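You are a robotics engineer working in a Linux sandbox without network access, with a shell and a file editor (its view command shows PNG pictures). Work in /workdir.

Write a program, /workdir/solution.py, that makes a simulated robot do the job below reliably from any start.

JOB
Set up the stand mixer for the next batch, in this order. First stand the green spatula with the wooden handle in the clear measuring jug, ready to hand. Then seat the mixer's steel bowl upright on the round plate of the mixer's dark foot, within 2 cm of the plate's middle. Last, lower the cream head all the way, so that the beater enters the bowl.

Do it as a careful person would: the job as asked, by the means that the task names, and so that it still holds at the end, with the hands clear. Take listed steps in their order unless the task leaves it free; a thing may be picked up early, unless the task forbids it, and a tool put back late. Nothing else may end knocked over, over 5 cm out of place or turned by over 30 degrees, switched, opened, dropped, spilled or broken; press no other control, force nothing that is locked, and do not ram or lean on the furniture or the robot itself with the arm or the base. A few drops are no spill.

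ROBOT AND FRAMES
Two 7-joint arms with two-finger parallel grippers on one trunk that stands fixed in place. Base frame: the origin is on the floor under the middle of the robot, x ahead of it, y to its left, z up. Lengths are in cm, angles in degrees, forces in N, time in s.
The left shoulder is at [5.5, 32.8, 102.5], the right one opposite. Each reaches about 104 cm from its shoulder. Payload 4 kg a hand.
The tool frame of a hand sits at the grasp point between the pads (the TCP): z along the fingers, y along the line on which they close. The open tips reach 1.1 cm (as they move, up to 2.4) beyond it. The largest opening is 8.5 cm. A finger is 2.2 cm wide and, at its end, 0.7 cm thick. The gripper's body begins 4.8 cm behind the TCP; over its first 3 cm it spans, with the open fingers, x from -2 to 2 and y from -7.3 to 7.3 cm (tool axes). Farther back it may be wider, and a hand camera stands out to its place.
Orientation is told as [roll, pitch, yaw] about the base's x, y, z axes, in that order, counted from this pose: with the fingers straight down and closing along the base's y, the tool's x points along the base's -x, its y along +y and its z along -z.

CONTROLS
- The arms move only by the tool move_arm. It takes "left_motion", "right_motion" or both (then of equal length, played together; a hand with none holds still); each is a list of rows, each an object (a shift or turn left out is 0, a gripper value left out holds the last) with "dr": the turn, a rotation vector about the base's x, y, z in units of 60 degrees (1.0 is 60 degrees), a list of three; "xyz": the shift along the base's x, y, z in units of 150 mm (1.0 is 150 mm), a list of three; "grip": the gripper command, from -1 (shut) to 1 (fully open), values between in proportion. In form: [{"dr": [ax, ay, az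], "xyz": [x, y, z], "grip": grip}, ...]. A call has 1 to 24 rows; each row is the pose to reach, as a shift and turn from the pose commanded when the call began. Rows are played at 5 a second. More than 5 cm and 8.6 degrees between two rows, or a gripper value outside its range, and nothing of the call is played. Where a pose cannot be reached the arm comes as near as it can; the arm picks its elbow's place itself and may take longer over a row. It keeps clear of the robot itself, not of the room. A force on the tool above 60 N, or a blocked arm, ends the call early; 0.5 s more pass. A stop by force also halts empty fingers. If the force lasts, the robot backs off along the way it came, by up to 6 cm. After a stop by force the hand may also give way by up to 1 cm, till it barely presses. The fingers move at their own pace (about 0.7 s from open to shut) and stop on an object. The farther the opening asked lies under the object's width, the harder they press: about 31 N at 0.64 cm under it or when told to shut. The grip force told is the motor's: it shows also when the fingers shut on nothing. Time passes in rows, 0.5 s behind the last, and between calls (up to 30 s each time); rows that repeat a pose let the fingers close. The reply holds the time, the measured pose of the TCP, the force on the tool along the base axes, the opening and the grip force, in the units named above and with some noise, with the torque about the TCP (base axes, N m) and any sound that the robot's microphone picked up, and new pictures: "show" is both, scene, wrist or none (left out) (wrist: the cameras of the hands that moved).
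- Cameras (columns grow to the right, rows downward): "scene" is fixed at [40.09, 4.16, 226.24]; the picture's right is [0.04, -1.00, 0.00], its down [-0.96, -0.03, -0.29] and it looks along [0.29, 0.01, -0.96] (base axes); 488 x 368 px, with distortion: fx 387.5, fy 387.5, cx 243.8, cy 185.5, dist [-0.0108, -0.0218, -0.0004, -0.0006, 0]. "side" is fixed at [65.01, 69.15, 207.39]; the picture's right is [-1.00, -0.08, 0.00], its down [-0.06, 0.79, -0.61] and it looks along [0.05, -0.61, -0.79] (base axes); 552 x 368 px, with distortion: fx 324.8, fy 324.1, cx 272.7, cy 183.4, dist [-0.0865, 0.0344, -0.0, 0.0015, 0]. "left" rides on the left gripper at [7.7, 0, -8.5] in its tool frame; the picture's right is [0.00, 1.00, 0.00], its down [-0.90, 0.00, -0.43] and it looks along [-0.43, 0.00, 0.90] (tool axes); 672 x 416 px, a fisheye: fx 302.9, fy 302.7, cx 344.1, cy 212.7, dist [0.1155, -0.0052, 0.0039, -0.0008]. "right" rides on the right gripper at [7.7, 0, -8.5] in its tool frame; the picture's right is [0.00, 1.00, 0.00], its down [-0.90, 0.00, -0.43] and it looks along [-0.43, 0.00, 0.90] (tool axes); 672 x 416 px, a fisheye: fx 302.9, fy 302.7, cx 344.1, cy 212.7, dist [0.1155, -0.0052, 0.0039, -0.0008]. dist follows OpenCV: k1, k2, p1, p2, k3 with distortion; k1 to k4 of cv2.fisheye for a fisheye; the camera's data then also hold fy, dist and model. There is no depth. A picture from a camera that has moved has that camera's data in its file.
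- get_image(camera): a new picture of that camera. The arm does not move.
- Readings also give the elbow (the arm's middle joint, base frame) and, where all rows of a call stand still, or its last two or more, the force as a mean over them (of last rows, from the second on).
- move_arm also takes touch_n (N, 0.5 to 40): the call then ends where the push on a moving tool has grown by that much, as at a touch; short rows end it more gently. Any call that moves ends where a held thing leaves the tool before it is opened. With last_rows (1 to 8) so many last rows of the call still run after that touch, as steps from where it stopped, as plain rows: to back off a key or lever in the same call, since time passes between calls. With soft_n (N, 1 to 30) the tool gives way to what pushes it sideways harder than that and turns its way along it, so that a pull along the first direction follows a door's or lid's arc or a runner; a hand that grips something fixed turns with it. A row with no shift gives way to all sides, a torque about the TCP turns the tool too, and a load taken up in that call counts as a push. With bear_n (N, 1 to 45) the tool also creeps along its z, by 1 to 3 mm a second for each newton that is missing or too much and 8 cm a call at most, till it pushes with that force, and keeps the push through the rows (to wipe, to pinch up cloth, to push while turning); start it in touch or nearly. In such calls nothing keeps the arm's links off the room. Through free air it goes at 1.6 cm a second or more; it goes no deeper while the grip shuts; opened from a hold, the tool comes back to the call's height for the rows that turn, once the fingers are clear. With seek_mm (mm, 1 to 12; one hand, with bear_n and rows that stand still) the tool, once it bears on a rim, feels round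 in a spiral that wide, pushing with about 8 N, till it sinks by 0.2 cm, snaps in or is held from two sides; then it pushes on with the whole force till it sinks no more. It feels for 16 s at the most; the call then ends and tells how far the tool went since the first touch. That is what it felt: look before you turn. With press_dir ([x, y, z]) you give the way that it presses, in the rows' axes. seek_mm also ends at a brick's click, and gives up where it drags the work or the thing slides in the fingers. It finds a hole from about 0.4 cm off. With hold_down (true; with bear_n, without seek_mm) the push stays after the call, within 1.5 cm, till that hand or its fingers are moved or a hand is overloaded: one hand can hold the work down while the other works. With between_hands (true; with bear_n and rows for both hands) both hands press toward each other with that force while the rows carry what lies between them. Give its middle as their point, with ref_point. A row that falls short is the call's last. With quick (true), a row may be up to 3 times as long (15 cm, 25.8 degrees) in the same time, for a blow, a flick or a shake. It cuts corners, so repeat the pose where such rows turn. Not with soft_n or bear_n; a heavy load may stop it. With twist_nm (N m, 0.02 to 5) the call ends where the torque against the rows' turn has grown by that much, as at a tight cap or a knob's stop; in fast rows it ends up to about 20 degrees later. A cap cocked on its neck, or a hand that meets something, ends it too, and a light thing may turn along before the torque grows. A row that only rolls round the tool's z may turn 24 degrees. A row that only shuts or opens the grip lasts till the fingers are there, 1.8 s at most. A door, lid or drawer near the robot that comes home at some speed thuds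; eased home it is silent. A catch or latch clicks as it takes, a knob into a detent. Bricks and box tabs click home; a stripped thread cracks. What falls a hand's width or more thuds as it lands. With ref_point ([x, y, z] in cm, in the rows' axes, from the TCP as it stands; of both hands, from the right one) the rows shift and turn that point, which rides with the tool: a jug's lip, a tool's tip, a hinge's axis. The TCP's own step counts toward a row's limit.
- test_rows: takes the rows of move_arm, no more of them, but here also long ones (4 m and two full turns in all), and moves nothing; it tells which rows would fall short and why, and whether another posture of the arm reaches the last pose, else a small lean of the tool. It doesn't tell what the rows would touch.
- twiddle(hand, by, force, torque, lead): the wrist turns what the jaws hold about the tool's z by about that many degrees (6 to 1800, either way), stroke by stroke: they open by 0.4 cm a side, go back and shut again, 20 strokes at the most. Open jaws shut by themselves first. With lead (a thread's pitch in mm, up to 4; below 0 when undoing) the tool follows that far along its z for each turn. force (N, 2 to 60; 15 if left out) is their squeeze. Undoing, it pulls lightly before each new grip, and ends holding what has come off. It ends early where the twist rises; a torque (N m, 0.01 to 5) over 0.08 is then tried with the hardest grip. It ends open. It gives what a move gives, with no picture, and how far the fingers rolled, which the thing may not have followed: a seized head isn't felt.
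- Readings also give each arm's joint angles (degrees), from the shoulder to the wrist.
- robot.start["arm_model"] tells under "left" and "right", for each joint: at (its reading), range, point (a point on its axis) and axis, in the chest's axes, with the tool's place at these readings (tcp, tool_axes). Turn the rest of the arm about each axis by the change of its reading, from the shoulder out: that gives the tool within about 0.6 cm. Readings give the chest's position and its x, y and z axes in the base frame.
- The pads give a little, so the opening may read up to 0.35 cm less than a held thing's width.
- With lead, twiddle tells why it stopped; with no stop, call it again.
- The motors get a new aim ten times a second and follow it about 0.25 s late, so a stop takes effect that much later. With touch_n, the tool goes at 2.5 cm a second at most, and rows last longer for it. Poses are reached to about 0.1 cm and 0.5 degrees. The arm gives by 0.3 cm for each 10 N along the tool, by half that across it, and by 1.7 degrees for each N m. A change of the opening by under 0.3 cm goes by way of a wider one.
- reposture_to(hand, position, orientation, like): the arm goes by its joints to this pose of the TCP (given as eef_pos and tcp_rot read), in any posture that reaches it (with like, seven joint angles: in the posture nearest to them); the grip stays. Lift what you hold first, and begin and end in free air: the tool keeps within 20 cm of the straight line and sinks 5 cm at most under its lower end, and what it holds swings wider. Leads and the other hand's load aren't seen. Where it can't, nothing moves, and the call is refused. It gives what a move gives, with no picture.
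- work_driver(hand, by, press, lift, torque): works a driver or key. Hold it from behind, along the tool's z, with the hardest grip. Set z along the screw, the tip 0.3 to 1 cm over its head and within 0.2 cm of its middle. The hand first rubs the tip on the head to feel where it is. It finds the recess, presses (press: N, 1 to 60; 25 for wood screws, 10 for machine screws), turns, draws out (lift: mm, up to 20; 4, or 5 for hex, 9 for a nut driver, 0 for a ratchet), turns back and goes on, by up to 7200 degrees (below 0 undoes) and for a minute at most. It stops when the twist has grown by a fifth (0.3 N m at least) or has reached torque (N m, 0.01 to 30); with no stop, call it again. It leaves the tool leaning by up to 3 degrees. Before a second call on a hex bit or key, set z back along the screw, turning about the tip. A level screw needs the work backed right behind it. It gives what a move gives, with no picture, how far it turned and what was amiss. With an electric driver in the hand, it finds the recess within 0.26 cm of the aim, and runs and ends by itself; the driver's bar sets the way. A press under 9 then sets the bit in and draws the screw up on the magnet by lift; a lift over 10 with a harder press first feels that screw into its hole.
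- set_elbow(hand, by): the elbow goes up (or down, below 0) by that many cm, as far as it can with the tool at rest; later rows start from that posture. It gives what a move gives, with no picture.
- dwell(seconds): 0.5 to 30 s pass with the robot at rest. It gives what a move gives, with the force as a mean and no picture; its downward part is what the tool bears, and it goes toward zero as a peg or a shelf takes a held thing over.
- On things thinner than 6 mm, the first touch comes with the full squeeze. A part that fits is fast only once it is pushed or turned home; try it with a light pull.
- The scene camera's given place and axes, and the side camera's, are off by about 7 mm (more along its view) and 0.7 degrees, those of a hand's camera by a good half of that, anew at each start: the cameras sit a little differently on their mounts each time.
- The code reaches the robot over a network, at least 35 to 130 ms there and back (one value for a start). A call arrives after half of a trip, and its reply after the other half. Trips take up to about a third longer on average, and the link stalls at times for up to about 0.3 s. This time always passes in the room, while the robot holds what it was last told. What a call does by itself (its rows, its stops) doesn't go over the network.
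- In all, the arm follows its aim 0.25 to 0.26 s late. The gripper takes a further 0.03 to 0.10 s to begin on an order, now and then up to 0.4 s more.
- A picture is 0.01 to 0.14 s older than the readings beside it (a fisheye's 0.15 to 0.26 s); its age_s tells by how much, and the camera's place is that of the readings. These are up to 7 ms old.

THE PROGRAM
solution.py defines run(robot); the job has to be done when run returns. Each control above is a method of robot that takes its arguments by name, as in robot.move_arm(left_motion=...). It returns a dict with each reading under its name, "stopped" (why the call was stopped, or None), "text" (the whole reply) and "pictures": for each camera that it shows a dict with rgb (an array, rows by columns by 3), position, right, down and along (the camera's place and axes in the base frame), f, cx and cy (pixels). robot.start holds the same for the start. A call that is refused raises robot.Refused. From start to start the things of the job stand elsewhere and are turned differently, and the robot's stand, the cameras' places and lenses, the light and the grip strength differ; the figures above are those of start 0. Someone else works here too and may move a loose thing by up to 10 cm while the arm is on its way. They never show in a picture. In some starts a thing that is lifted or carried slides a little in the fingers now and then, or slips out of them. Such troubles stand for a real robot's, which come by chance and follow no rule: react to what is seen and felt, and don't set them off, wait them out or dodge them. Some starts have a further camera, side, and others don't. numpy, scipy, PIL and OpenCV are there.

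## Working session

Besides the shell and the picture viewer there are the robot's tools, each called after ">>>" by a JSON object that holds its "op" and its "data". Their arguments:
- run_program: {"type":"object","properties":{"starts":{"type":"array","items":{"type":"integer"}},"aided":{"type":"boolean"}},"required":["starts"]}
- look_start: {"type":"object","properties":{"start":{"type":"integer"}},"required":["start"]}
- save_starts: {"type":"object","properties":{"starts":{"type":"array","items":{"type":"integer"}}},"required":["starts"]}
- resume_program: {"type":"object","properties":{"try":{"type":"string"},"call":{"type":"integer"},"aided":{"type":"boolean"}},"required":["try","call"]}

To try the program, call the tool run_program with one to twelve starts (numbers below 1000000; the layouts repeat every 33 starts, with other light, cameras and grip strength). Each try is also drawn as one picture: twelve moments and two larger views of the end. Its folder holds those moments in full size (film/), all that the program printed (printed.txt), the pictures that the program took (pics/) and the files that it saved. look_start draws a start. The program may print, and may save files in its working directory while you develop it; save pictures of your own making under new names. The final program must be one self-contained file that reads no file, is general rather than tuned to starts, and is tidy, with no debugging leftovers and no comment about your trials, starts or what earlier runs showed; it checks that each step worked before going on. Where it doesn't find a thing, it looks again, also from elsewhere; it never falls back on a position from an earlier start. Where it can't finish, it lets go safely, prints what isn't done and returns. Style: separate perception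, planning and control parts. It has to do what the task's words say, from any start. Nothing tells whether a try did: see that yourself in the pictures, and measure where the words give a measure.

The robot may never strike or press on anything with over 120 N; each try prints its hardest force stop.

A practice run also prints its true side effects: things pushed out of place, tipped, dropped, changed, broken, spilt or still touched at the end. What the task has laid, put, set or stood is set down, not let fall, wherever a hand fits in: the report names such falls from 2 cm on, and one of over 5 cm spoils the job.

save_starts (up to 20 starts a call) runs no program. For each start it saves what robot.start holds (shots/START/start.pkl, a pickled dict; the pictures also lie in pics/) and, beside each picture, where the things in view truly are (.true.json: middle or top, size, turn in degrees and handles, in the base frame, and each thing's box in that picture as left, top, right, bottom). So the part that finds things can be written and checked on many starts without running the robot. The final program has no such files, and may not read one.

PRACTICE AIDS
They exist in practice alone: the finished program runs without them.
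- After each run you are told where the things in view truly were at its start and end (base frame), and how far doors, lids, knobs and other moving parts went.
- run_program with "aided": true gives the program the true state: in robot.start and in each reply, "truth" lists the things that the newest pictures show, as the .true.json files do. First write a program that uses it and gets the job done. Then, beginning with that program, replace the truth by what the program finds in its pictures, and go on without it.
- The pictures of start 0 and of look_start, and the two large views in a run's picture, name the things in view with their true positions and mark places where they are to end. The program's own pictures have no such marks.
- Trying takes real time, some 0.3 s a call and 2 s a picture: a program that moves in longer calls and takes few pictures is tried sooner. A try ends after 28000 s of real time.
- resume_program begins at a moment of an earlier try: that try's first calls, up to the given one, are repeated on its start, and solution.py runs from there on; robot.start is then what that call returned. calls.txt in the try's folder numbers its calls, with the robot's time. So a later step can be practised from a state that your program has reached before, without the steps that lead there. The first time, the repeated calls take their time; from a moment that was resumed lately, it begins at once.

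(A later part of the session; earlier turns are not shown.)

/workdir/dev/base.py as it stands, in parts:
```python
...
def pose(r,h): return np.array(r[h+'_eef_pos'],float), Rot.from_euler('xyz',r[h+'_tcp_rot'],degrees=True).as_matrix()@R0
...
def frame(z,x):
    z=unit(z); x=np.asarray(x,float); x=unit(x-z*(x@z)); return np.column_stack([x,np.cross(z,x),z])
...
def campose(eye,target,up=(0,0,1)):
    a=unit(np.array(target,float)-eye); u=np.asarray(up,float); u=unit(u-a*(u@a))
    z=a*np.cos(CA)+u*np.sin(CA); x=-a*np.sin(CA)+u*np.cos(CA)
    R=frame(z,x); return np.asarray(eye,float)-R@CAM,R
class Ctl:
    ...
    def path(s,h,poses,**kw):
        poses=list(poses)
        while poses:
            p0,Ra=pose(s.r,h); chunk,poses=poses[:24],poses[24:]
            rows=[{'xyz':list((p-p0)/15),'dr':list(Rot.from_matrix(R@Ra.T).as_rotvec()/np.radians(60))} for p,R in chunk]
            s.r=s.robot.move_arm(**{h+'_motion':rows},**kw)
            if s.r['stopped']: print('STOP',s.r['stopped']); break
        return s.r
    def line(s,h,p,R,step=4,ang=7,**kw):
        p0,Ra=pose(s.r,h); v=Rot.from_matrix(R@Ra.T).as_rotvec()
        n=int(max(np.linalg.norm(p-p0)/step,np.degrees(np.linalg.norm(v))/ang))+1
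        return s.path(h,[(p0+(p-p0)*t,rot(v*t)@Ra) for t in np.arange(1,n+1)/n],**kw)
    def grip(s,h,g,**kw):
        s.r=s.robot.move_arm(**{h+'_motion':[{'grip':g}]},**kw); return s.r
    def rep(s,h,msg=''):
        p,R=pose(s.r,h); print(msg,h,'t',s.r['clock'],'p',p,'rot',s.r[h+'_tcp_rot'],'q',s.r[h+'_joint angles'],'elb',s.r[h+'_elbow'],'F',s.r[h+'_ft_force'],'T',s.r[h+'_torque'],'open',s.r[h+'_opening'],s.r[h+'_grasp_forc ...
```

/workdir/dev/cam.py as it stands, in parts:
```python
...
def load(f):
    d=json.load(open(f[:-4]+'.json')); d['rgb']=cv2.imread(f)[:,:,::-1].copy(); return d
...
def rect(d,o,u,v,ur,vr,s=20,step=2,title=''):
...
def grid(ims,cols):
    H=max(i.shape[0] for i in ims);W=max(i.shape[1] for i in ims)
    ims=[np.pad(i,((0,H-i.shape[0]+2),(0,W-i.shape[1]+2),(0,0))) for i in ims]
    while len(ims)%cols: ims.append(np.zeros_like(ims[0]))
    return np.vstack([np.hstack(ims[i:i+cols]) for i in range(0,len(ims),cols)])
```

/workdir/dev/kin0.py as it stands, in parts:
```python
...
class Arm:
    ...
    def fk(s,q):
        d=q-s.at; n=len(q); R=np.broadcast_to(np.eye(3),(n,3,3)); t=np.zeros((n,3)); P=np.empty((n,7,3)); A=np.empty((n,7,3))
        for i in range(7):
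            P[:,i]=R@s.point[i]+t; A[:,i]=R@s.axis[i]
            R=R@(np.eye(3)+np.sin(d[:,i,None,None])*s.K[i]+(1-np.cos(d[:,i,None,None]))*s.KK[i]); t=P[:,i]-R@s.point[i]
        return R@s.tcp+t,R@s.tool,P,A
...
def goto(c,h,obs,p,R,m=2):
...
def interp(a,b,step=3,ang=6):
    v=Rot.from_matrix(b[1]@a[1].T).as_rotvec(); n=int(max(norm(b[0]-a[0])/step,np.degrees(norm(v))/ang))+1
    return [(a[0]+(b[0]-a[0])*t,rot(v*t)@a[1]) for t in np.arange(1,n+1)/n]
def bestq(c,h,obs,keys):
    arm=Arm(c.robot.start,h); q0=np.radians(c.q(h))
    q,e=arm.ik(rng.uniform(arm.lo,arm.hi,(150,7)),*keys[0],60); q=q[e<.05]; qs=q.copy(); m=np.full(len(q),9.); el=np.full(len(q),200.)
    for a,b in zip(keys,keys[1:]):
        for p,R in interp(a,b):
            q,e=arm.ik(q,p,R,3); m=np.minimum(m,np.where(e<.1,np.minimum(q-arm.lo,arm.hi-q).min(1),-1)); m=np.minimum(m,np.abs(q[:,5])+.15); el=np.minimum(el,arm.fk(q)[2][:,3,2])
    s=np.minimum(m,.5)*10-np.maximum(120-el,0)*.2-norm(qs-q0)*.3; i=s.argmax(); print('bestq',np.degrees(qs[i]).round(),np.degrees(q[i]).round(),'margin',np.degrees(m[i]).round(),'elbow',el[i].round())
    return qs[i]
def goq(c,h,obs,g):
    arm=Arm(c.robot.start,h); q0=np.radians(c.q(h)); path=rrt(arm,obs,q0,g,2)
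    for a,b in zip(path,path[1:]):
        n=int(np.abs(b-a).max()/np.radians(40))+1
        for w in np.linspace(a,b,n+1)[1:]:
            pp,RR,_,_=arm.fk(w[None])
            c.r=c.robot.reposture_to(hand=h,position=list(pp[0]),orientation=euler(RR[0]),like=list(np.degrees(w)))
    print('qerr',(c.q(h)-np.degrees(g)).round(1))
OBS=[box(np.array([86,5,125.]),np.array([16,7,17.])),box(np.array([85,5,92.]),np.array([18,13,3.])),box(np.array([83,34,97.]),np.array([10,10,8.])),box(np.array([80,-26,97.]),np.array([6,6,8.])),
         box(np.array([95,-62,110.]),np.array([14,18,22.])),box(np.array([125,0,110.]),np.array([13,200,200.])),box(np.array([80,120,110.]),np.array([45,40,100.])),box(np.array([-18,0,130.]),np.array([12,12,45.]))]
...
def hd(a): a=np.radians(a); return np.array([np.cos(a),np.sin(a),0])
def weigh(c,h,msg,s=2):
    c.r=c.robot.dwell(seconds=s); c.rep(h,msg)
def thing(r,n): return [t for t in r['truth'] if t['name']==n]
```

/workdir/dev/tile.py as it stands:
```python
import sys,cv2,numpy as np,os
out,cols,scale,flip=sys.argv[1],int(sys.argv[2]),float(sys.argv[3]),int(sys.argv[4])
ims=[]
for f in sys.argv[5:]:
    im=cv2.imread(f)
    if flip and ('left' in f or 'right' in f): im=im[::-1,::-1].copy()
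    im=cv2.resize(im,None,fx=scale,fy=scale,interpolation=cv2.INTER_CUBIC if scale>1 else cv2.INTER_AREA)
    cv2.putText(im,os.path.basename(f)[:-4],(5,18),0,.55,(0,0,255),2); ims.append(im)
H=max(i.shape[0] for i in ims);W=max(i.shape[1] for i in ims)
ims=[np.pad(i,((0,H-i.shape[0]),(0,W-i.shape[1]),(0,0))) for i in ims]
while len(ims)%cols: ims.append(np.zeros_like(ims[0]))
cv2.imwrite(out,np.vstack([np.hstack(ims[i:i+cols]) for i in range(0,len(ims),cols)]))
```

```bash
cd /workdir; cut -c1-260 runs/005_start0/printed.txt | grep -v '^left_\|^right_' | head -50; cd runs/005_start0/pics; ls *.png | tr '\n' ' '
```

```text
bestq [   5.   15.  -64.  120.  114.   80. -127.] [ 11.  12. -55. 121. 113.  76. -38.] margin 24.0 elbow 143.0
solution.py:135: UserWarning: Gimbal lock detected. Setting third angle to zero since it is not possible to uniquely determine all angles.
  goq(c,'right',obs,bestq(c,'right',obs,[(p,Ra),(p,Rb)]))
qerr [ 1.1 -0.3  1.4 -0.1 -0.2 -0.3 -0.1]
  hop 57 deg dt 3.7 qerr [ 0.5 -0.1  0.8 -0.1 -0.6  0.1  0.4] perr 0.05 None
  hop 57 deg dt 3.6 qerr [-1.4  1.2 -2.7 -0.3 -0.   1.9  0.9] perr 0.05 None
REFUSED it found no way there; nothing moved [-46.  46. -53. 120. 100. -80. -31.] [-67.9  27.1 -65.5 109.5  61.7 -21.  -72. ]
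 right t 17.4 p [ 52.02  -8.   124.99] rot [98.7, 89.8, -81.4] q [5.6, 14.3, -62.6, 120.5, 113.6, 79.5, -126.6] elb [15.65, -32.98, 143.29] F [0.0, -0.7, -0.8] T [0.01, 0.0, -0.01] open 8.54 0.1
 right t 20.7 p [ 51.97  -8.04 125.03] rot [90.1, 0.2, -90.0] q [12.6, 11.2, -52.7, 120.8, 112.7, 75.5, -38.9] elb [14.03, -32.26, 143.67] F [-0.8, 0.2, -0.4] T [0.01, 0.02, -0.02] open 8.54 0.0
 right t 22.1 p [ 51.99  -8.04 125.01] rot [90.1, 0.4, -90.0] q [12.6, 11.2, -52.7, 120.8, 112.6, 75.5, -38.9] elb [14.12, -32.29, 143.63] F [-0.5, 0.6, -0.1] T [0.05, -0.01, 0.0] open 3.0 0.1
 right t 23.6 p [ 51.99  -8.04 125.02] rot [90.1, 0.4, -90.0] q [12.6, 11.2, -52.7, 120.8, 112.6, 75.5, -38.9] elb [14.12, -32.29, 143.63] F [0.0, -0.9, 0.3] T [0.0, 0.05, -0.01] open 0.0 24.1
-0.8 right t 25.1 p [ 51.99  -8.04 125.02] rot [90.1, 0.4, -90.0] q [12.6, 11.2, -52.7, 120.8, 112.6, 75.5, -38.9] elb [14.12, -32.29, 143.63] F [0.0, 0.1, -0.9] T [-0.02, 0.01, -0.04] open 0.79 0.1
-0.6 right t 26.1 p [ 51.99  -8.04 125.02] rot [90.1, 0.4, -90.0] q [12.6, 11.2, -52.7, 120.8, 112.6, 75.5, -38.9] elb [14.12, -32.29, 143.63] F [-0.3, -0.2, -0.6] T [0.01, 0.02, -0.01] open 1.68 0.1
0 right t 27.1 p [ 51.99  -8.04 125.02] rot [90.1, 0.4, -90.0] q [12.6, 11.2, -52.7, 120.8, 112.6, 75.5, -38.9] elb [14.12, -32.29, 143.63] F [-0.1, 0.2, 0.7] T [-0.01, -0.01, 0.01] open 4.29 0.1
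0.5 right t 28.2 p [ 51.99  -8.04 125.02] rot [90.1, 0.4, -90.0] q [12.6, 11.2, -52.7, 120.8, 112.6, 75.5, -38.9] elb [14.12, -32.29, 143.63] F [-0.4, 0.1, 0.2] T [0.01, 0.0, -0.01] open 6.43 0.0
  hop 37 deg dt 2.8 qerr [-0.   0.2 -0.1  0.1 -0.3  0.1  0.2] perr 0.04 None
REFUSED it found no way there; nothing moved [-35.  47. -53. 126.  58. -61.   4.] [-51.4  37.1 -58.8 118.2  59.1 -41.6 -33.4]
bestq [-23.  46. -53.  58.  20.  88. -98.] [-23.  46. -53.  58.  20.  88. -98.] margin 29.0 elbow 130.0
qerr [ 1.3 -1.2  3.9  0.  -2.8 -0.5  1.5]
empty right t 42.1 p [ 60.85 -26.01 102.63] rot [0.1, -14.9, 101.8] q [-21.4, 44.6, -49.0, 58.4, 17.2, 87.3, -96.3] elb [32.98, -44.22, 132.97] F [-0.2, 0.0, -0.7] T [0.01, -0.01, -0.02] open 4.29 0.0
down right t 46.7 p [ 60.88 -26.2   92.6 ] rot [0.1, -14.9, 101.8] q [-23.2, 49.1, -47.1, 70.2, 19.7, 72.8, -96.3] elb [34.58, -46.25, 130.57] F [-0.2, -0.7, 0.8] T [-0.02, -0.02, 0.0] open 4.29 0.0
shut right t 47.9 p [ 60.88 -26.22  92.64] rot [0.0, -15.3, 102.4] q [-23.5, 49.3, -47.4, 70.0, 19.5, 72.9, -95.5] elb [34.65, -46.51, 130.17] F [-0.4, -0.6, 0.6] T [-0.03, 0.01, -0.01] open 1.78 31.1
held right t 52.1 p [ 60.75 -26.04 110.6 ] rot [-0.2, -14.8, 101.8] q [-17.6, 42.9, -48.7, 44.3, 16.5, 100.7, -96.1] elb [32.9, -42.19, 133.62] F [-0.1, 0.3, -1.0] T [-0.09, -0.02, 0.02] open 1.78 30.6
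[{'name': 'silicone spatula', 'centre': [59.2, -18.4, 108.5], 'size': [26.6, 5.4, 1.3], 'yaw': 101.0, 'tilt': 0, 'foot_top_z': [107.8, 109.3], 'handles': [[60.2, -23.3, 108.6]]}]
tip [-1.91165381e+01  3.14867688e-15  7.08928569e+00]
bestq [-33.  27. -61.  84.  92.  24. -73.] [ -43.   37.  -72.  122.  147.   48. -125.] margin 23.0 elbow 133.0
qerr [ 1.8 -1.4  3.9  0.1 -1.7 -2.1 -0.2]
above right t 61.5 p [ 78.02 -26.07 128.64] rot [-0.1, 75.0, -175.2] q [-31.6, 25.3, -57.3, 84.0, 90.1, 21.9, -73.0] elb [20.39, -42.84, 140.8] F [0.8, -0.5, -0.9] T [-0.01, 0.04, 0.01] open 1.78 31.3
[{'name': 'silicone spatula', 'centre': [80.0, -25.8, 120.9], 'size': [26.6, 5.4, 1.3], 'yaw': 88.0, 'tilt': 90, 'foot_top_z': [107.6, 134.2], 'handles': [[80.0, -25.9, 125.8]]}]
STOP stopped in row 2 (right hand): the force on the tool changed by as much as was asked; the commanded pose now lies on the row's line, as far along as the tool got
in right t 63.9 p [ 78.07 -26.05 125.54] rot [-0.1, 75.0, -175.2] q [-30.6, 26.1, -54.8, 88.4, 104.1, 21.0, -87.8] elb [21.18, -42.91, 140.56] F [0.3, 0.3, -0.4] T [0.05, -0.01, 0.02] open 1.78 30.7
STOP stopped in row 2 (right hand): the force on the tool changed by as much as was asked; the commanded pose now lies on the row's line, as far along as the tool got
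down right t 64.9 p [ 78.09 -26.03 125.54] rot [0.1, 75.0, -175.0] q [-30.5, 26.1, -54.8, 88.3, 103.9, 21.0, -87.6] elb [21.2, -42.64, 140.44] F [0.0, 0.1, 0.4] T [-0.01, 0.03, -0.04] open 1.78 31.1
clock: 64.9
right joints allow a turn about the tool's z of: [160.0, -350.0]
chest position: [0.01, 0.01, 102.47]
chest axes: [[1.0, 0.0, 0.0], [0.0, 1.0, 0.0], [0.0, 0.0, 1.0]]
stopped in row 2 (right hand): the force on the tool changed by as much as was asked; the commanded pose now lies on the row's line, as far along as the tool got
touch right t 67.5 p [ 78.08 -26.02 125.54] rot [0.0, 75.0, -175.0] q [-30.5, 26.1, -54.8, 88.3, 103.9, 21.0, -87.6] elb [21.2, -42.64, 140.44] F [-0.3, 0.1, 0.8] T [0.02, -0.01, -0.05] open 1.78 31.3
[{'name': 'silicone spatula', 'centre': [80.1, -25.8, 117.8], 'size': [26.6, 5.4, 1.3], 'yaw': 85.0, 'tilt': 90, 'foot_top_z': [104.5, 131.1], 'handles': [[80.0, -25.9, 122.7]]}]
[{'name': 'silicone spatula', 'centre': [83.1, -26.8, 101.8], 'size': [26.6, 5.4, 1.3], 'yaw': -40.0, 'tilt': 121, 'foot_top_z': [90.0, 113.7], 'handles': [[81.1, -25.1, 106.0]]}, {'name': 'jug', 'top': [85.5, -29.2, 90.4], 'size': [7.2, 7.2], 'yaw': 179.0}, {
clock: 72.4
right joints allow a turn about the tool's z of: [160.0, -350.0]
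chest position: [0.01, 0.01, 102.47]
chest axes: [[1.0, 0.0, 0.0], [0.0, 1.0, 0.0], [0.0, 0.0, 1.0]]
[{'name': 'silicone spatula', 'centre': [83.1, -26.8, 101.8], 'size': [26.6, 5.4, 1.3], 'yaw': -40.0, 'tilt': 121, 'foot_top_z': [90.0, 113.7], 'handles': [[81.1, -25.1, 106.0]]}, {'name': 'jug', 'top': [85.5, -29.2, 90.4], 'size': [7.2, 7.2], 'yaw': 179.0}, {
000_left.png 000_right.png 000_scene.png 000_side.png 010_left.png 013_left.png 015_left.png 016_right.png 018_left.png 019_right.png 033_right.png 037_right.png 039_right.png 043_scene.png 044_right.png 049_left.png 050_right.png 055_left.png 056_right.png 060_left.png 061_right.png 063_left.png 064_right.png 065_scene.png 
```

View /workdir/runs/005_start0/film.png

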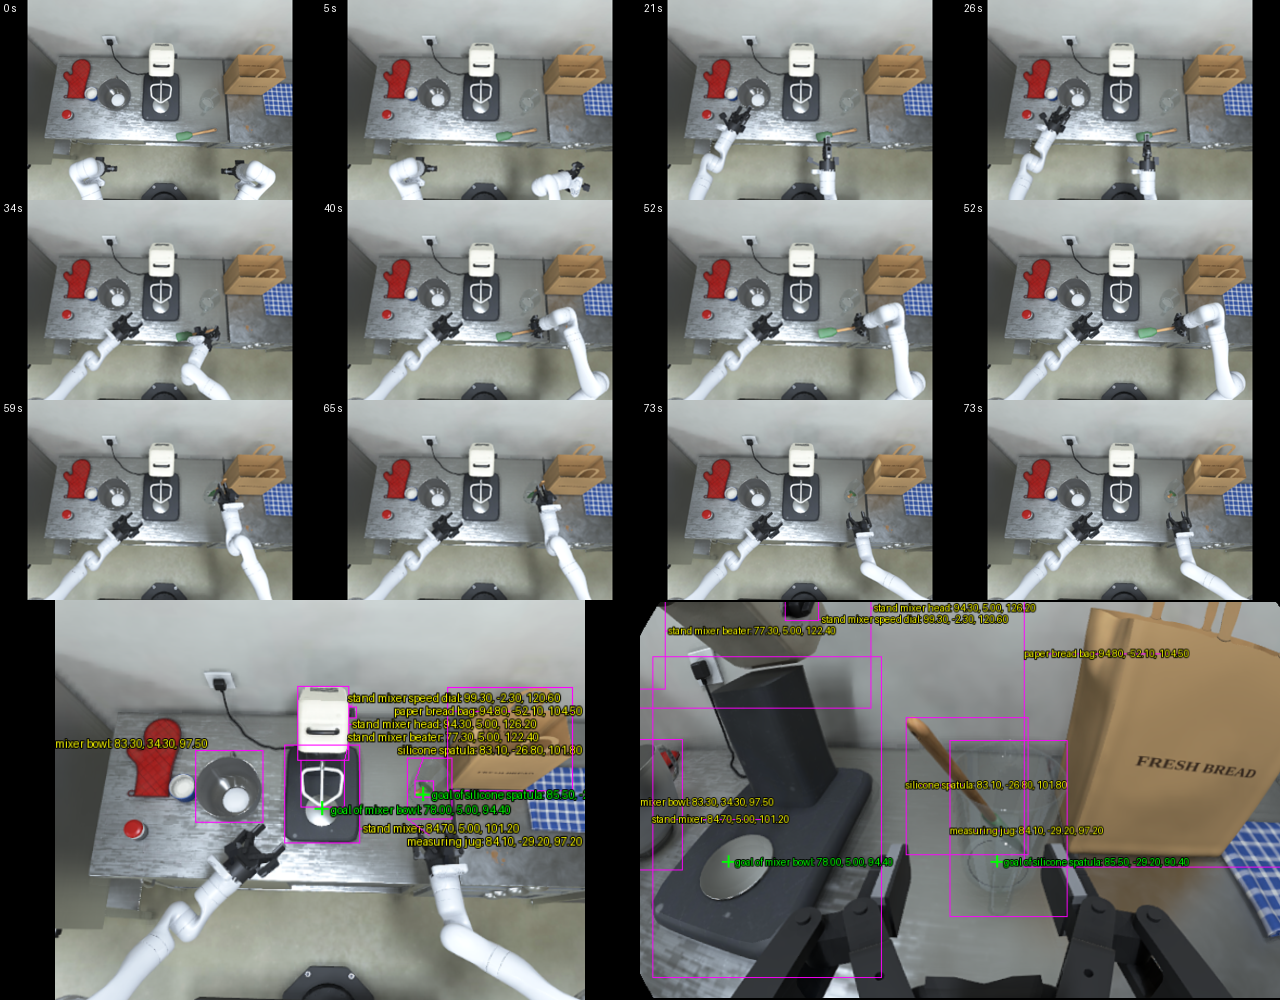

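```bash
cd /workdir; grep -o "{'name': 'jug'[^}]*}" runs/005_start0/printed.txt; cd runs/005_start0/pics; python ../../../dev/tile.py ../../../dev/t.png 2 1.1 0 039_right.png 044_right.png 049_left.png 050_right.png 055_left.png 056_right.png 060_left.png 061_right.png
```

```text
{'name': 'jug', 'top': [85.5, -29.2, 90.4], 'size': [7.2, 7.2], 'yaw': 179.0}
{'name': 'jug', 'top': [85.5, -29.2, 90.4], 'size': [7.2, 7.2], 'yaw': 179.0}
```

View /workdir/dev/t.png

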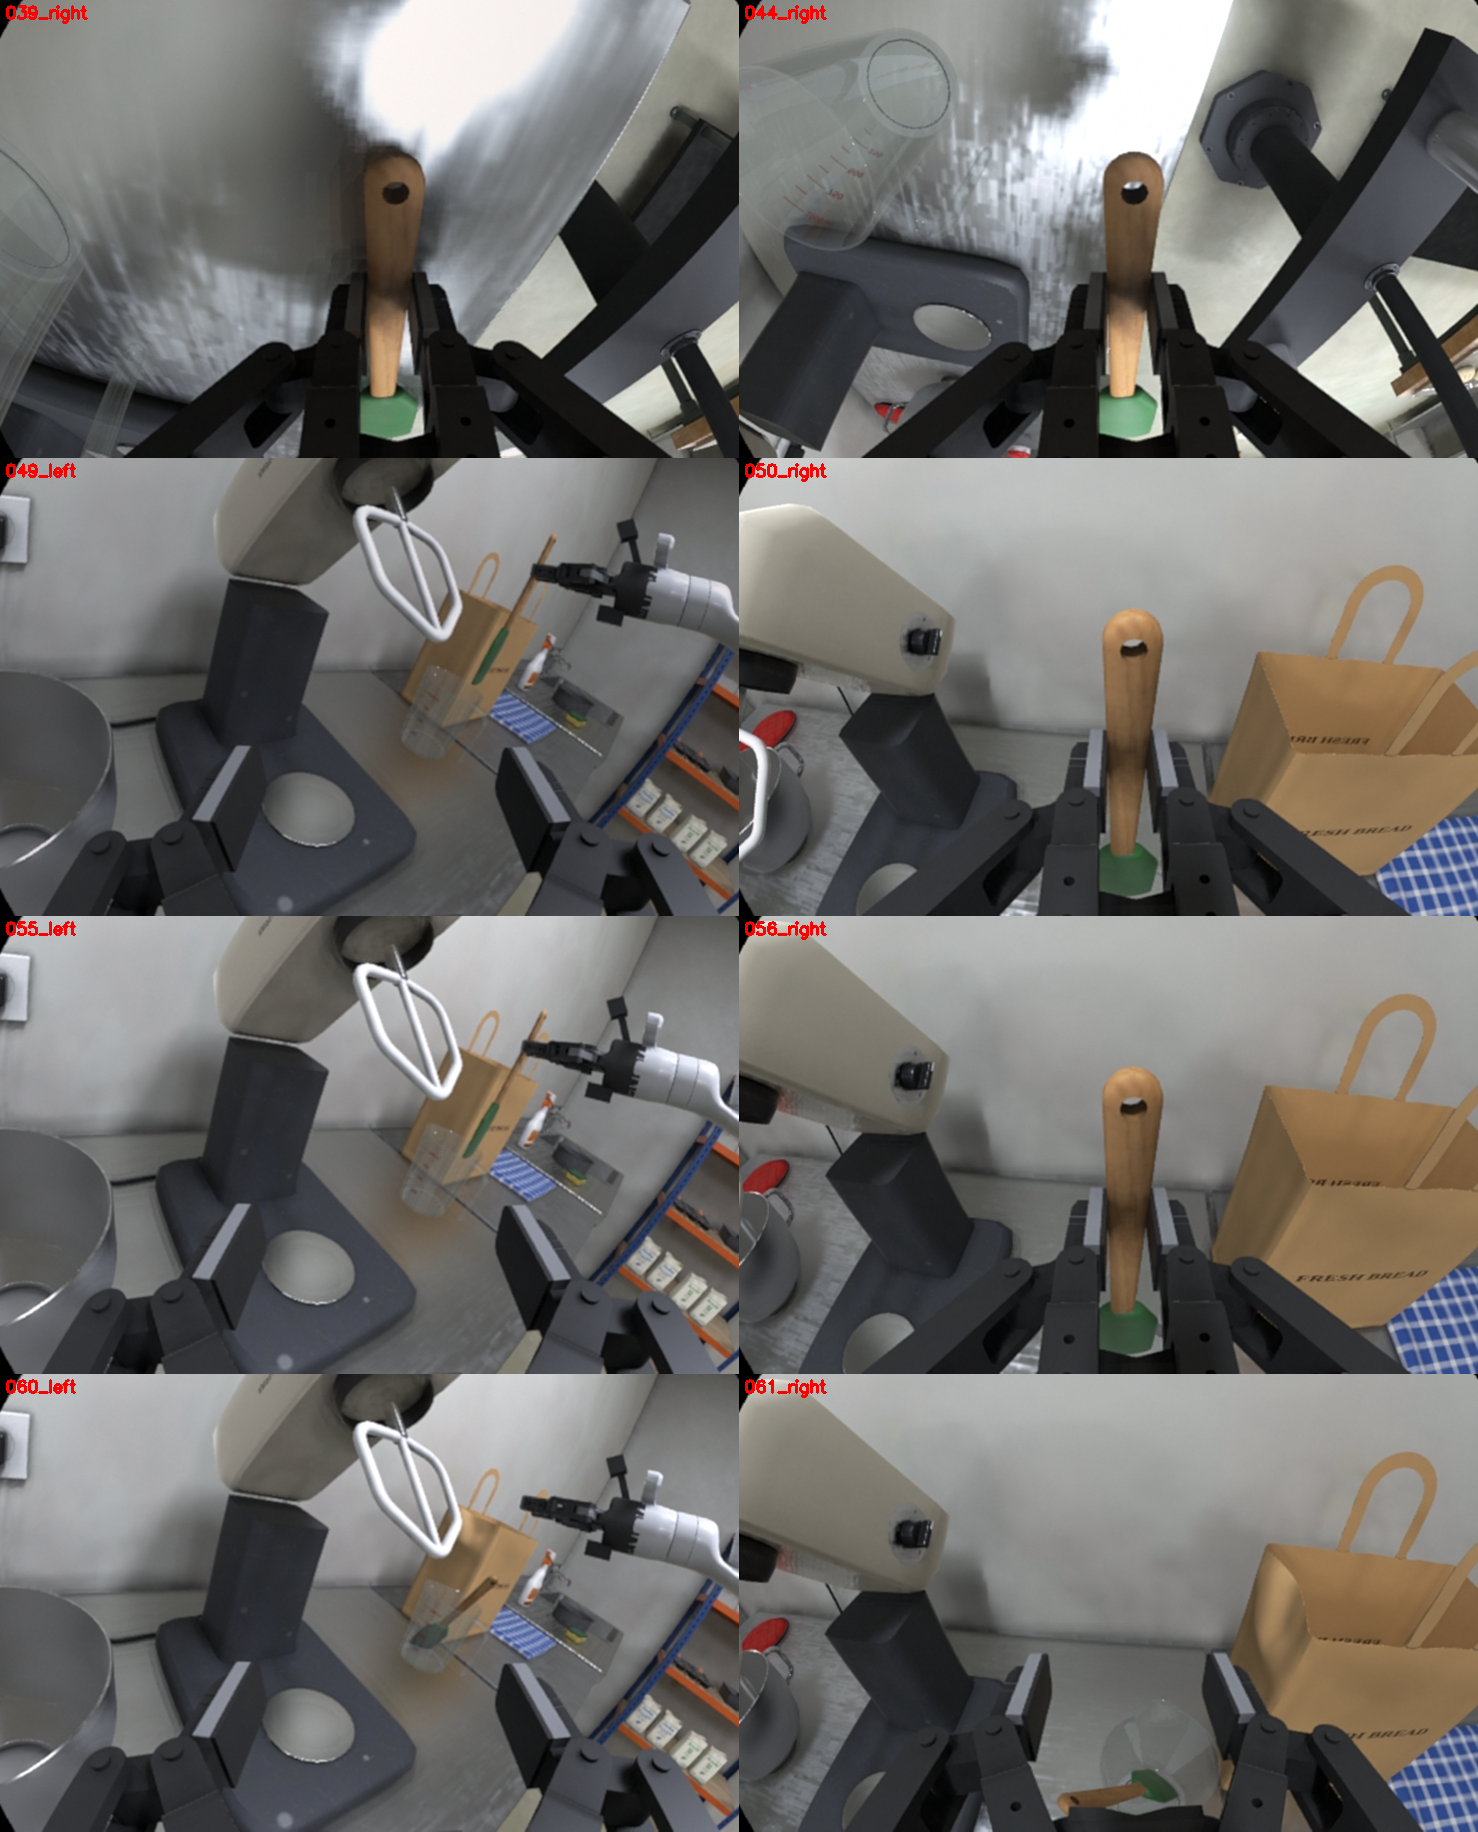

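```bash
cd /workdir; cat > dev/k2.py <<'E'
exec(open('dev/base.py').read()); exec(open('dev/kin0.py').read())
np.set_printoptions(suppress=True,linewidth=200,precision=1)
d=pickle.load(open('shots/0/start.pkl','rb')); A={h:Arm(d,h) for h in('left','right')}
q=np.radians(np.linspace([-17.6, 42.9, -48.7, 44.3, 16.5, 100.7, -96.1],[-33,27,-61,84,92,24,-73],11)); p,R,P,_=A['right'].fk(q)
print(np.c_[p,p+R@[-19.1,0,7.1]])
for h,a,b in (('right',[-96.3,24.9,-107.3,89.6,-34.6,47.9,63.1],[-51,58,-62,79,-62,55,117]),('left',[-67.9,27.1,-65.5,109.5,61.7,-21,-72],[-46,46,-53,120,100,-80,-31]),('left',[-51.4,37.1,-58.8,118.2,59.1,-41.6,-33.4],[-35,47,-53,126,58,-61,4])):
    p,R,P,_=A[h].fk(np.radians(np.linspace(a,b,6))); print(h); print(np.c_[p,R[:,:,2],P[:,3],P[:,5]])
E
python dev/k2.py; cat runs/005_start0/calls.txt | tr '\n' ';'
```

```text
[[ 60.8 -26.1 110.6  56.7  -6.2 108.7]
 [ 63.9 -28.8 110.   60.   -9.3 105.4]
 [ 67.  -31.5 110.2  63.3 -12.8 103. ]
 [ 69.9 -33.9 111.3  66.4 -16.4 101.5]
 [ 72.7 -35.7 113.2  69.5 -19.8 100.9]
 [ 75.1 -36.7 115.8  72.3 -22.8 101.1]
 [ 77.1 -36.7 118.7  74.8 -25.2 102. ]
 [ 78.5 -35.5 121.8  76.9 -26.7 103.4]
 [ 79.2 -33.2 124.6  78.5 -27.3 105.1]
 [ 79.1 -29.9 126.9  79.6 -26.9 106.7]
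 [ 78.1 -25.8 128.3  79.9 -25.7 108. ]]
right
[[ 52.1 -21.4 136.2   0.6   0.7  -0.3   2.8 -49.9 140.9  33.4 -44.3 145.3]
 [ 53.9 -24.2 137.4   0.6   0.8  -0.2   5.8 -54.5 138.7  36.6 -49.3 142.5]
 [ 57.1 -26.7 136.6   0.5   0.9  -0.   10.1 -58.2 136.   41.1 -53.1 138.1]
 [ 61.3 -28.2 133.6   0.5   0.9   0.   15.4 -60.6 132.8  46.4 -55.2 132.1]
 [ 66.1 -28.  128.4   0.5   0.9   0.1  21.4 -61.6 129.2  51.9 -55.3 124.8]
 [ 70.6 -26.  121.2   0.4   0.9   0.1  27.6 -61.  125.2  56.9 -53.4 116.6]]
left
[[ 68.   34.8 119.9   0.9  -0.4  -0.2  12.2  50.6 140.2  39.5  45.6 125.5]
 [ 66.1  27.9 119.9   0.8  -0.6  -0.1  14.6  52.3 138.9  40.4  45.  122.4]
 [ 62.2  21.3 119.9   0.7  -0.7   0.   17.3  53.6 137.4  41.1  44.  119.3]
 [ 56.4  15.8 120.    0.5  -0.9   0.1  20.2  54.5 135.8  41.7  42.8 116.1]
 [ 49.2  12.1 120.3   0.2  -0.9   0.2  23.2  55.  134.   42.   41.2 112.9]
 [ 41.5  10.7 121.   -0.   -0.9   0.4  26.2  55.1 132.1  41.9  39.5 109.7]]
left
[[ 63.5  18.4 116.    0.7  -0.7  -0.   20.9  53.  136.4  41.   39.6 116.2]
 [ 62.   15.6 115.6   0.7  -0.7   0.   22.8  53.  135.5  41.   38.2 114.5]
 [ 60.5  12.9 115.2   0.6  -0.8   0.1  24.7  52.8 134.5  40.8  36.7 112.8]
 [ 58.8  10.5 114.9   0.6  -0.8   0.1  26.7  52.4 133.6  40.5  35.2 111.2]
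 [ 57.    8.3 114.6   0.5  -0.8   0.2  28.6  51.9 132.6  40.1  33.7 109.6]
 [ 55.2   6.2 114.4   0.5  -0.8   0.2  30.5  51.1 131.5  39.5  32.2 108.1]]
1 2.6 s reposture_to;2 5.2 s reposture_to;3 7.6 s reposture_to;4 10.1 s reposture_to;5 13.8 s reposture_to;6 17.4 s reposture_to;7 17.5 s get_image;8 20.7 s move_arm;9 20.8 s get_image;10 22.1 s move_arm;11 22.2 s get_image;12 22.2 s get_image;13 23.6 s move_arm;14 23.7 s get_image;15 23.8 s get_image;16 25.1 s move_arm;17 26.1 s move_arm;18 27.1 s move_arm;19 28.2 s move_arm;20 31.0 s reposture_to;21 33.7 s reposture_to;22 36.0 s reposture_to;23 38.5 s reposture_to;24 39.5 s move_arm;25 39.5 s get_image;26 42.1 s dwell;27 46.7 s move_arm;28 46.7 s get_image;29 47.9 s move_arm;30 48.0 s get_image;31 49.5 s move_arm;32 52.1 s dwell;33 52.2 s get_image;34 52.2 s get_image;35 55.7 s reposture_to;36 58.9 s reposture_to;37 61.5 s dwell;38 61.5 s get_image;39 61.6 s get_image;40 63.9 s move_arm;41 64.9 s move_arm;42 67.5 s dwell;43 67.6 s get_image;44 67.6 s get_image;45 69.0 s move_arm;46 70.6 s dwell;47 70.6 s get_image;48 70.7 s get_image;49 72.4 s move_arm;50 72.5 s get_image;51 72.5 s get_image;52 72.6 s get_image;
```

```bash
cd /workdir; cat > dev/g4.py <<'E'
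import sys; sys.path.insert(0,'dev')
from cam import *
P='runs/005_start0/pics/'
p=np.array([52,-8,125.]);X,Y,Z=np.eye(3)
ims=[rect(load(P+f+'_left.png'),p,X,Z,(-30,6),(-12,12),20) for f in('010','013','015','018')]
cv2.imwrite('dev/t.png',grid(ims,2))
E
python dev/g4.py
cat > dev/ex4.py <<'E'
def run(robot):
    c=Ctl(robot); obs=OBS
    goto(c,'right',obs,*campose(np.array([45,-15,120.]),(78,15,103)))
    B=np.array([83.3,34.3,90]); pl=np.array([78,5,94.4])
    def grasp(B,th,beta,depth=2.):
        rad=hd(th); t=hd(th-90); b=np.radians(beta)
        return B+rad*9.85+Z*(15-depth), frame(t*np.sin(b)-Z*np.cos(b),t)
    g,R=grasp(B,140,35,1.3); e,R2=grasp(pl,95,35,1.3)
    keys=[(g-8*R[:,2],R),(g,R),(g+7*Z,R),(e+[-3,12,2.5],R2),(e+2.5*Z,R2),(e,R2),(e-8*R2[:,2],R2)]
    goq(c,'left',obs,bestq(c,'left',obs,keys)); c.grip('left',0); weigh(c,'left','empty'); robot.get_image(camera='left')
    c.line('left',g,R,touch_n=5); c.rep('left','at'); print(thing(robot.get_image(camera='left'),'mixer bowl'))
    c.grip('left',-1); weigh(c,'left','shut'); print(thing(robot.get_image(camera='left'),'mixer bowl'))
    c.line('left',*keys[2],step=1); weigh(c,'left','lifted'); print(thing(robot.get_image(camera='left'),'mixer bowl')); robot.get_image(camera='right')
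    weigh(c,'left','lifted',5); print(thing(robot.get_image(camera='left'),'mixer bowl'))
    c.path('left',interp(keys[2],keys[3],1.5,3)+interp(keys[3],keys[4],1.5,3)); weigh(c,'left','over'); print(thing(robot.get_image(camera='left'),'mixer bowl')); robot.get_image(camera='right')
    for k in range(10):
        c.line('left',pose(c.r,'left')[0]-.5*Z,pose(c.r,'left')[1],step=.25); weigh(c,'left','down',.5)
        if c.r['left_ft_force'][2]>1: break
    print(thing(robot.get_image(camera='left'),'mixer bowl'))
    c.grip('left',0); weigh(c,'left','open');print(thing(robot.get_image(camera='left'),'mixer bowl'))
    c.line('left',*keys[-1]); robot.get_image(camera='left'); robot.get_image(camera='right')
    c.line('left',np.array([55,25,120.]),R2)
    goto(c,'right',obs,*campose(np.array([55,-30,132.]),(80,5,125)))
    piv=np.array([98.2,5,113.2])
    def hp(a,tilt):
        a=np.radians(a); f=np.array([-np.cos(a),0,np.sin(a)]); u=np.array([np.sin(a),0,np.cos(a)]); t=np.radians(tilt)
        z=np.array([np.cos(t),0,-np.sin(t)]); return piv+30.2*f+5.6*u-z*1.3, frame(z,[0,1,0])
    arc=[hp(a,10+a*.1) for a in np.arange(50,-1,-5)]
    keys=[(arc[0][0]-8*arc[0][1][:,2],arc[0][1])]+arc
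    goq(c,'left',obs[1:],bestq(c,'left',obs,keys)); c.grip('left',-.4); robot.get_image(camera='left')
    c.line('left',*arc[0],touch_n=5); weigh(c,'left','at'); robot.get_image(camera='left'); robot.get_image(camera='right')
    c.grip('left',-1); weigh(c,'left','shut');robot.get_image(camera='left')
    for k in arc[1:]+[hp(-1,10),hp(-2,10)]:
        c.line('left',*k,step=.7,touch_n=30); c.rep('left','arc'); weigh(c,'left','  still',.5); print([t['now'] for t in thing(robot.get_image(camera='right'),'stand mixer head')])
    robot.get_image(camera='left')
    c.grip('left',-.3); p,R=pose(c.r,'left'); c.line('left',p-10*R[:,2],R); c.grip('left',1); robot.get_image(camera='left');robot.get_image(camera='right')
E
cat dev/base.py dev/kin0.py dev/ex4.py > solution.py
```

```text
(no output)
```

View /workdir/dev/t.png

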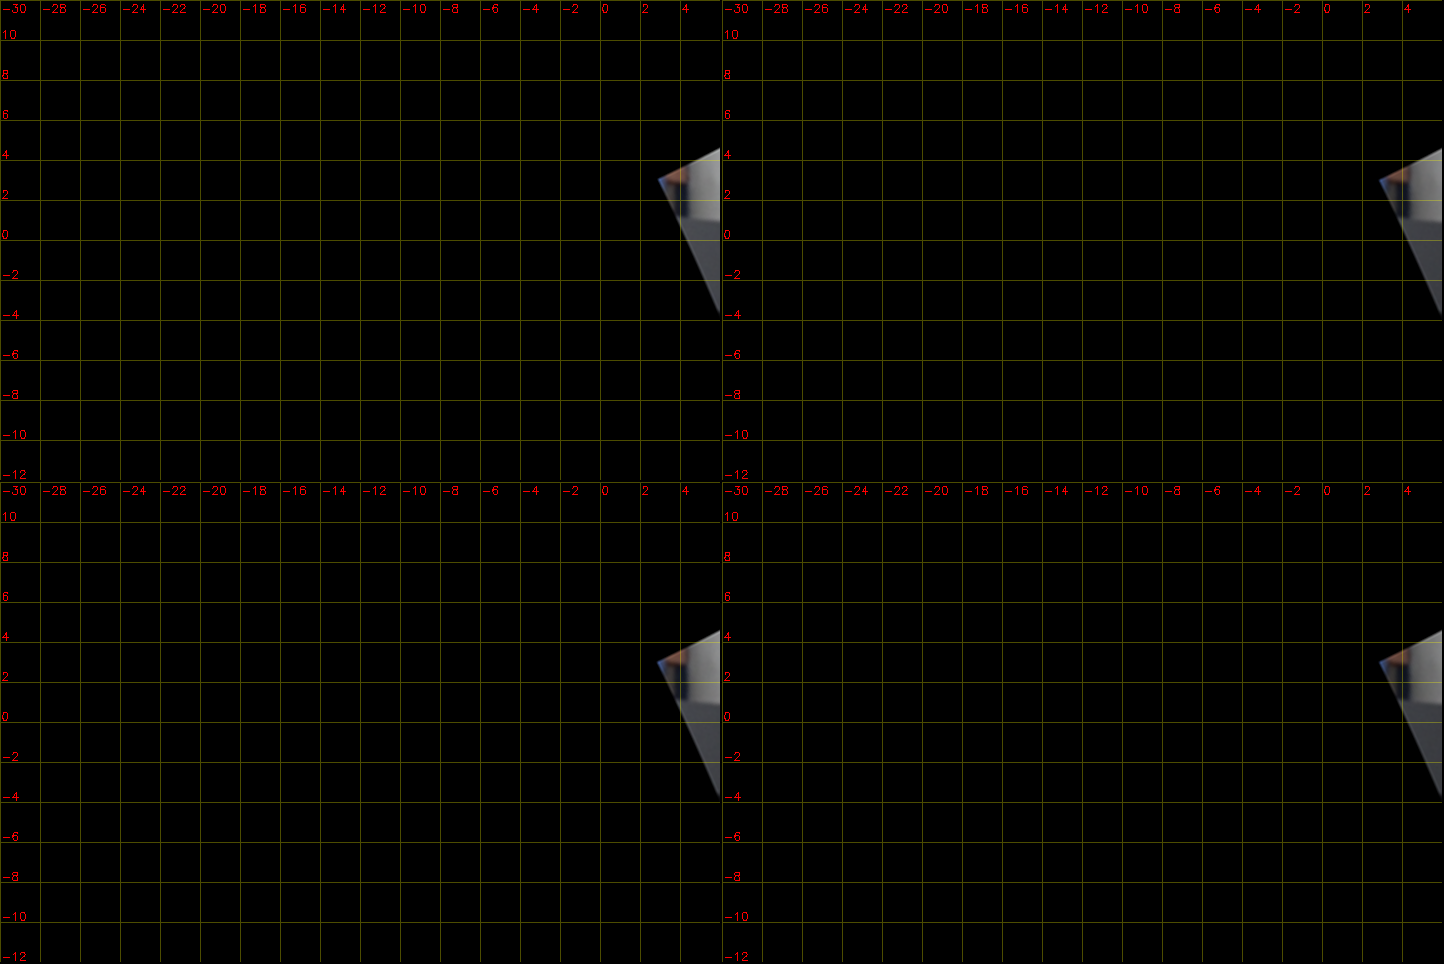

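>>> {"op": "run_program", "data": {"starts": [0], "aided": true}}

```text
start 0: the program ran to its end; ended at 128 s after 100 calls; force stops 0; side effects: none; picture: runs/006_start0/film.png
truly, at the start (base frame, cm): silicone spatula middle [59.8, -18.5, 90.6], turned 102.0 degrees; jug top [79.9, -25.9, 90.4], turned 155.0 degrees; mixer bowl middle [83.3, 34.3, 97.5], turned 0.0 degrees; stand mixer middle [84.7, 5.0, 101.2], turned -90.0 degrees; stand mixer head middle [94.3, 5.0, 126.2], turned to 50.0 degrees (shut 0.0, open 50.0)
truly, at the end (base frame, cm): silicone spatula middle [59.8, -18.5, 90.6], turned 102.0 degrees; jug top [79.9, -25.9, 90.4], turned 155.0 degrees; mixer bowl middle [79.6, 4.2, 101.6], turned -36.0 degrees; stand mixer middle [84.7, 5.0, 101.2], turned -90.0 degrees; stand mixer head middle [85.8, 5.0, 118.6], turned to -0.0 degrees (shut 0.0, open 50.0); stand mixer beater middle [77.7, 5.0, 103.1], turned to 0.0 degrees (shut 0.0, open 180.0); paper bread bag middle [94.7, -52.0, 104.5]; measuring jug middle [78.6, -25.3, 97.2], turned 155.0 degrees; stand mixer speed dial middle [93.2, -2.3, 118.8], turned to 0.0 degrees (shut 0.0, open 120.0)
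truly, parts that move: stand mixer head turns from 0 (shut) to 50 (open) degrees: 50 at the start, -0 to 50 on the way, -0 at the end; dial turns from 0 (shut) to 355 (open) degrees: 0 at the start, 0 to 0 on the way, 0 at the end; stand mixer beater turns from 0 (shut) to 180 (open) degrees: 0 at the start, 0 to 0 on the way, 0 at the end; stand mixer speed dial turns from 0 (shut) to 120 (open) degrees: 0 at the start, 0 to 0 on the way, 0 at the end
-0.11, -0.01] open 1.09 30.4
[20.2]
arc left t 110.1 p [ 69.14   4.98 126.82] rot [78.8, -0.2, -89.8] q [-3.2, 39.4, -78.9, 87.9, -61.5, -76.2, -3.1] elb [32.04, 35.29, 135.26] F [-0.7, -2.7, 0.9] T [0.31, -0.18, -0.02] open 1.09 31.0
  still left t 111.2 p [ 69.12   4.98 126.78] rot [78.7, -0.2, -89.8] q [-3.2, 39.4, -78.9, 87.9, -61.5, -76.3, -3.2] elb [32.04, 35.29, 135.26] F [-0.1, -3.7, 0.2] T [0.28, -0.13, -0.01] open 1.09 30.7
[15.2]
arc left t 112.9 p [ 68.06   4.97 124.26] rot [79.2, -0.2, -90.2] q [-3.6, 40.3, -78.6, 93.2, -59.1, -78.0, -8.1] elb [32.53, 35.6, 134.99] F [-0.9, -5.2, 0.5] T [0.16, -0.11, -0.01] open 1.09 31.0
  still left t 114.0 p [ 68.05   4.97 124.23] rot [79.1, -0.2, -90.2] q [-3.7, 40.3, -78.6, 93.2, -59.1, -77.9, -8.1] elb [32.6, 35.87, 135.01] F [-0.3, -4.6, 0.2] T [0.09, -0.12, -0.04] open 1.09 31.2
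[10.0]
arc left t 115.7 p [ 67.3    4.98 121.69] rot [79.2, -0.4, -90.2] q [-3.2, 41.0, -77.1, 97.3, -57.4, -79.4, -12.7] elb [33.03, 35.62, 134.43] F [-2.0, -2.9, 1.2] T [0.07, -0.1, -0.02] open 1.09 30.8
  still left t 116.8 p [ 67.24   4.99 121.62] rot [79.3, -0.4, -90.2] q [-3.1, 41.0, -77.0, 97.5, -57.2, -79.5, -13.0] elb [33.16, 35.22, 134.7] F [-3.1, -4.1, -0.4] T [0.15, -0.08, -0.1] open 1.09 30.4
[4.9]
arc left t 118.5 p [ 66.72   4.97 119.19] rot [79.8, -0.2, -90.0] q [-2.0, 42.8, -75.6, 100.9, -54.5, -82.2, -17.0] elb [34.01, 35.08, 134.01] F [-3.7, -3.1, 1.2] T [-0.2, -0.11, -0.14] open 1.09 30.9
  still left t 119.6 p [ 66.71   4.97 119.16] rot [79.8, -0.2, -90.0] q [-2.0, 42.8, -75.6, 100.9, -54.5, -82.2, -17.0] elb [34.01, 35.08, 134.01] F [-5.2, -3.7, 0.7] T [-0.17, -0.09, -0.14] open 1.09 30.6
[0.2]
arc left t 120.5 p [ 66.7    4.98 119.05] rot [80.3, -0.2, -90.0] q [-1.8, 42.9, -75.2, 101.4, -53.8, -82.5, -17.7] elb [34.38, 35.09, 133.6] F [0.0, -6.5, 8.1] T [-0.12, -0.05, -0.08] open 1.09 30.5
  still left t 121.6 p [ 66.7    4.98 119.05] rot [80.4, -0.2, -90.0] q [-1.8, 42.9, -75.2, 101.4, -53.8, -82.5, -17.7] elb [34.38, 35.09, 133.6] F [-1.1, -5.0, 8.9] T [-0.13, -0.03, -0.08] open 1.09 30.5
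[-0.0]
arc left t 122.6 p [ 66.71   4.98 119.01] rot [81.7, -0.2, -89.9] q [-1.4, 43.1, -74.2, 102.3, -52.1, -83.1, -19.2] elb [34.41, 34.56, 133.62] F [4.6, -6.2, 21.8] T [-0.02, -0.27, -0.16] open 1.09 31.1
  still left t 123.7 p [ 66.71   4.98 119.01] rot [81.7, -0.2, -89.9] q [-1.4, 43.1, -74.2, 102.3, -52.1, -83.1, -19.2] elb [34.41, 34.56, 133.62] F [4.9, -5.8, 22.4] T [-0.05, -0.26, -0.12] open 1.09 30.8
[-0.0]
```

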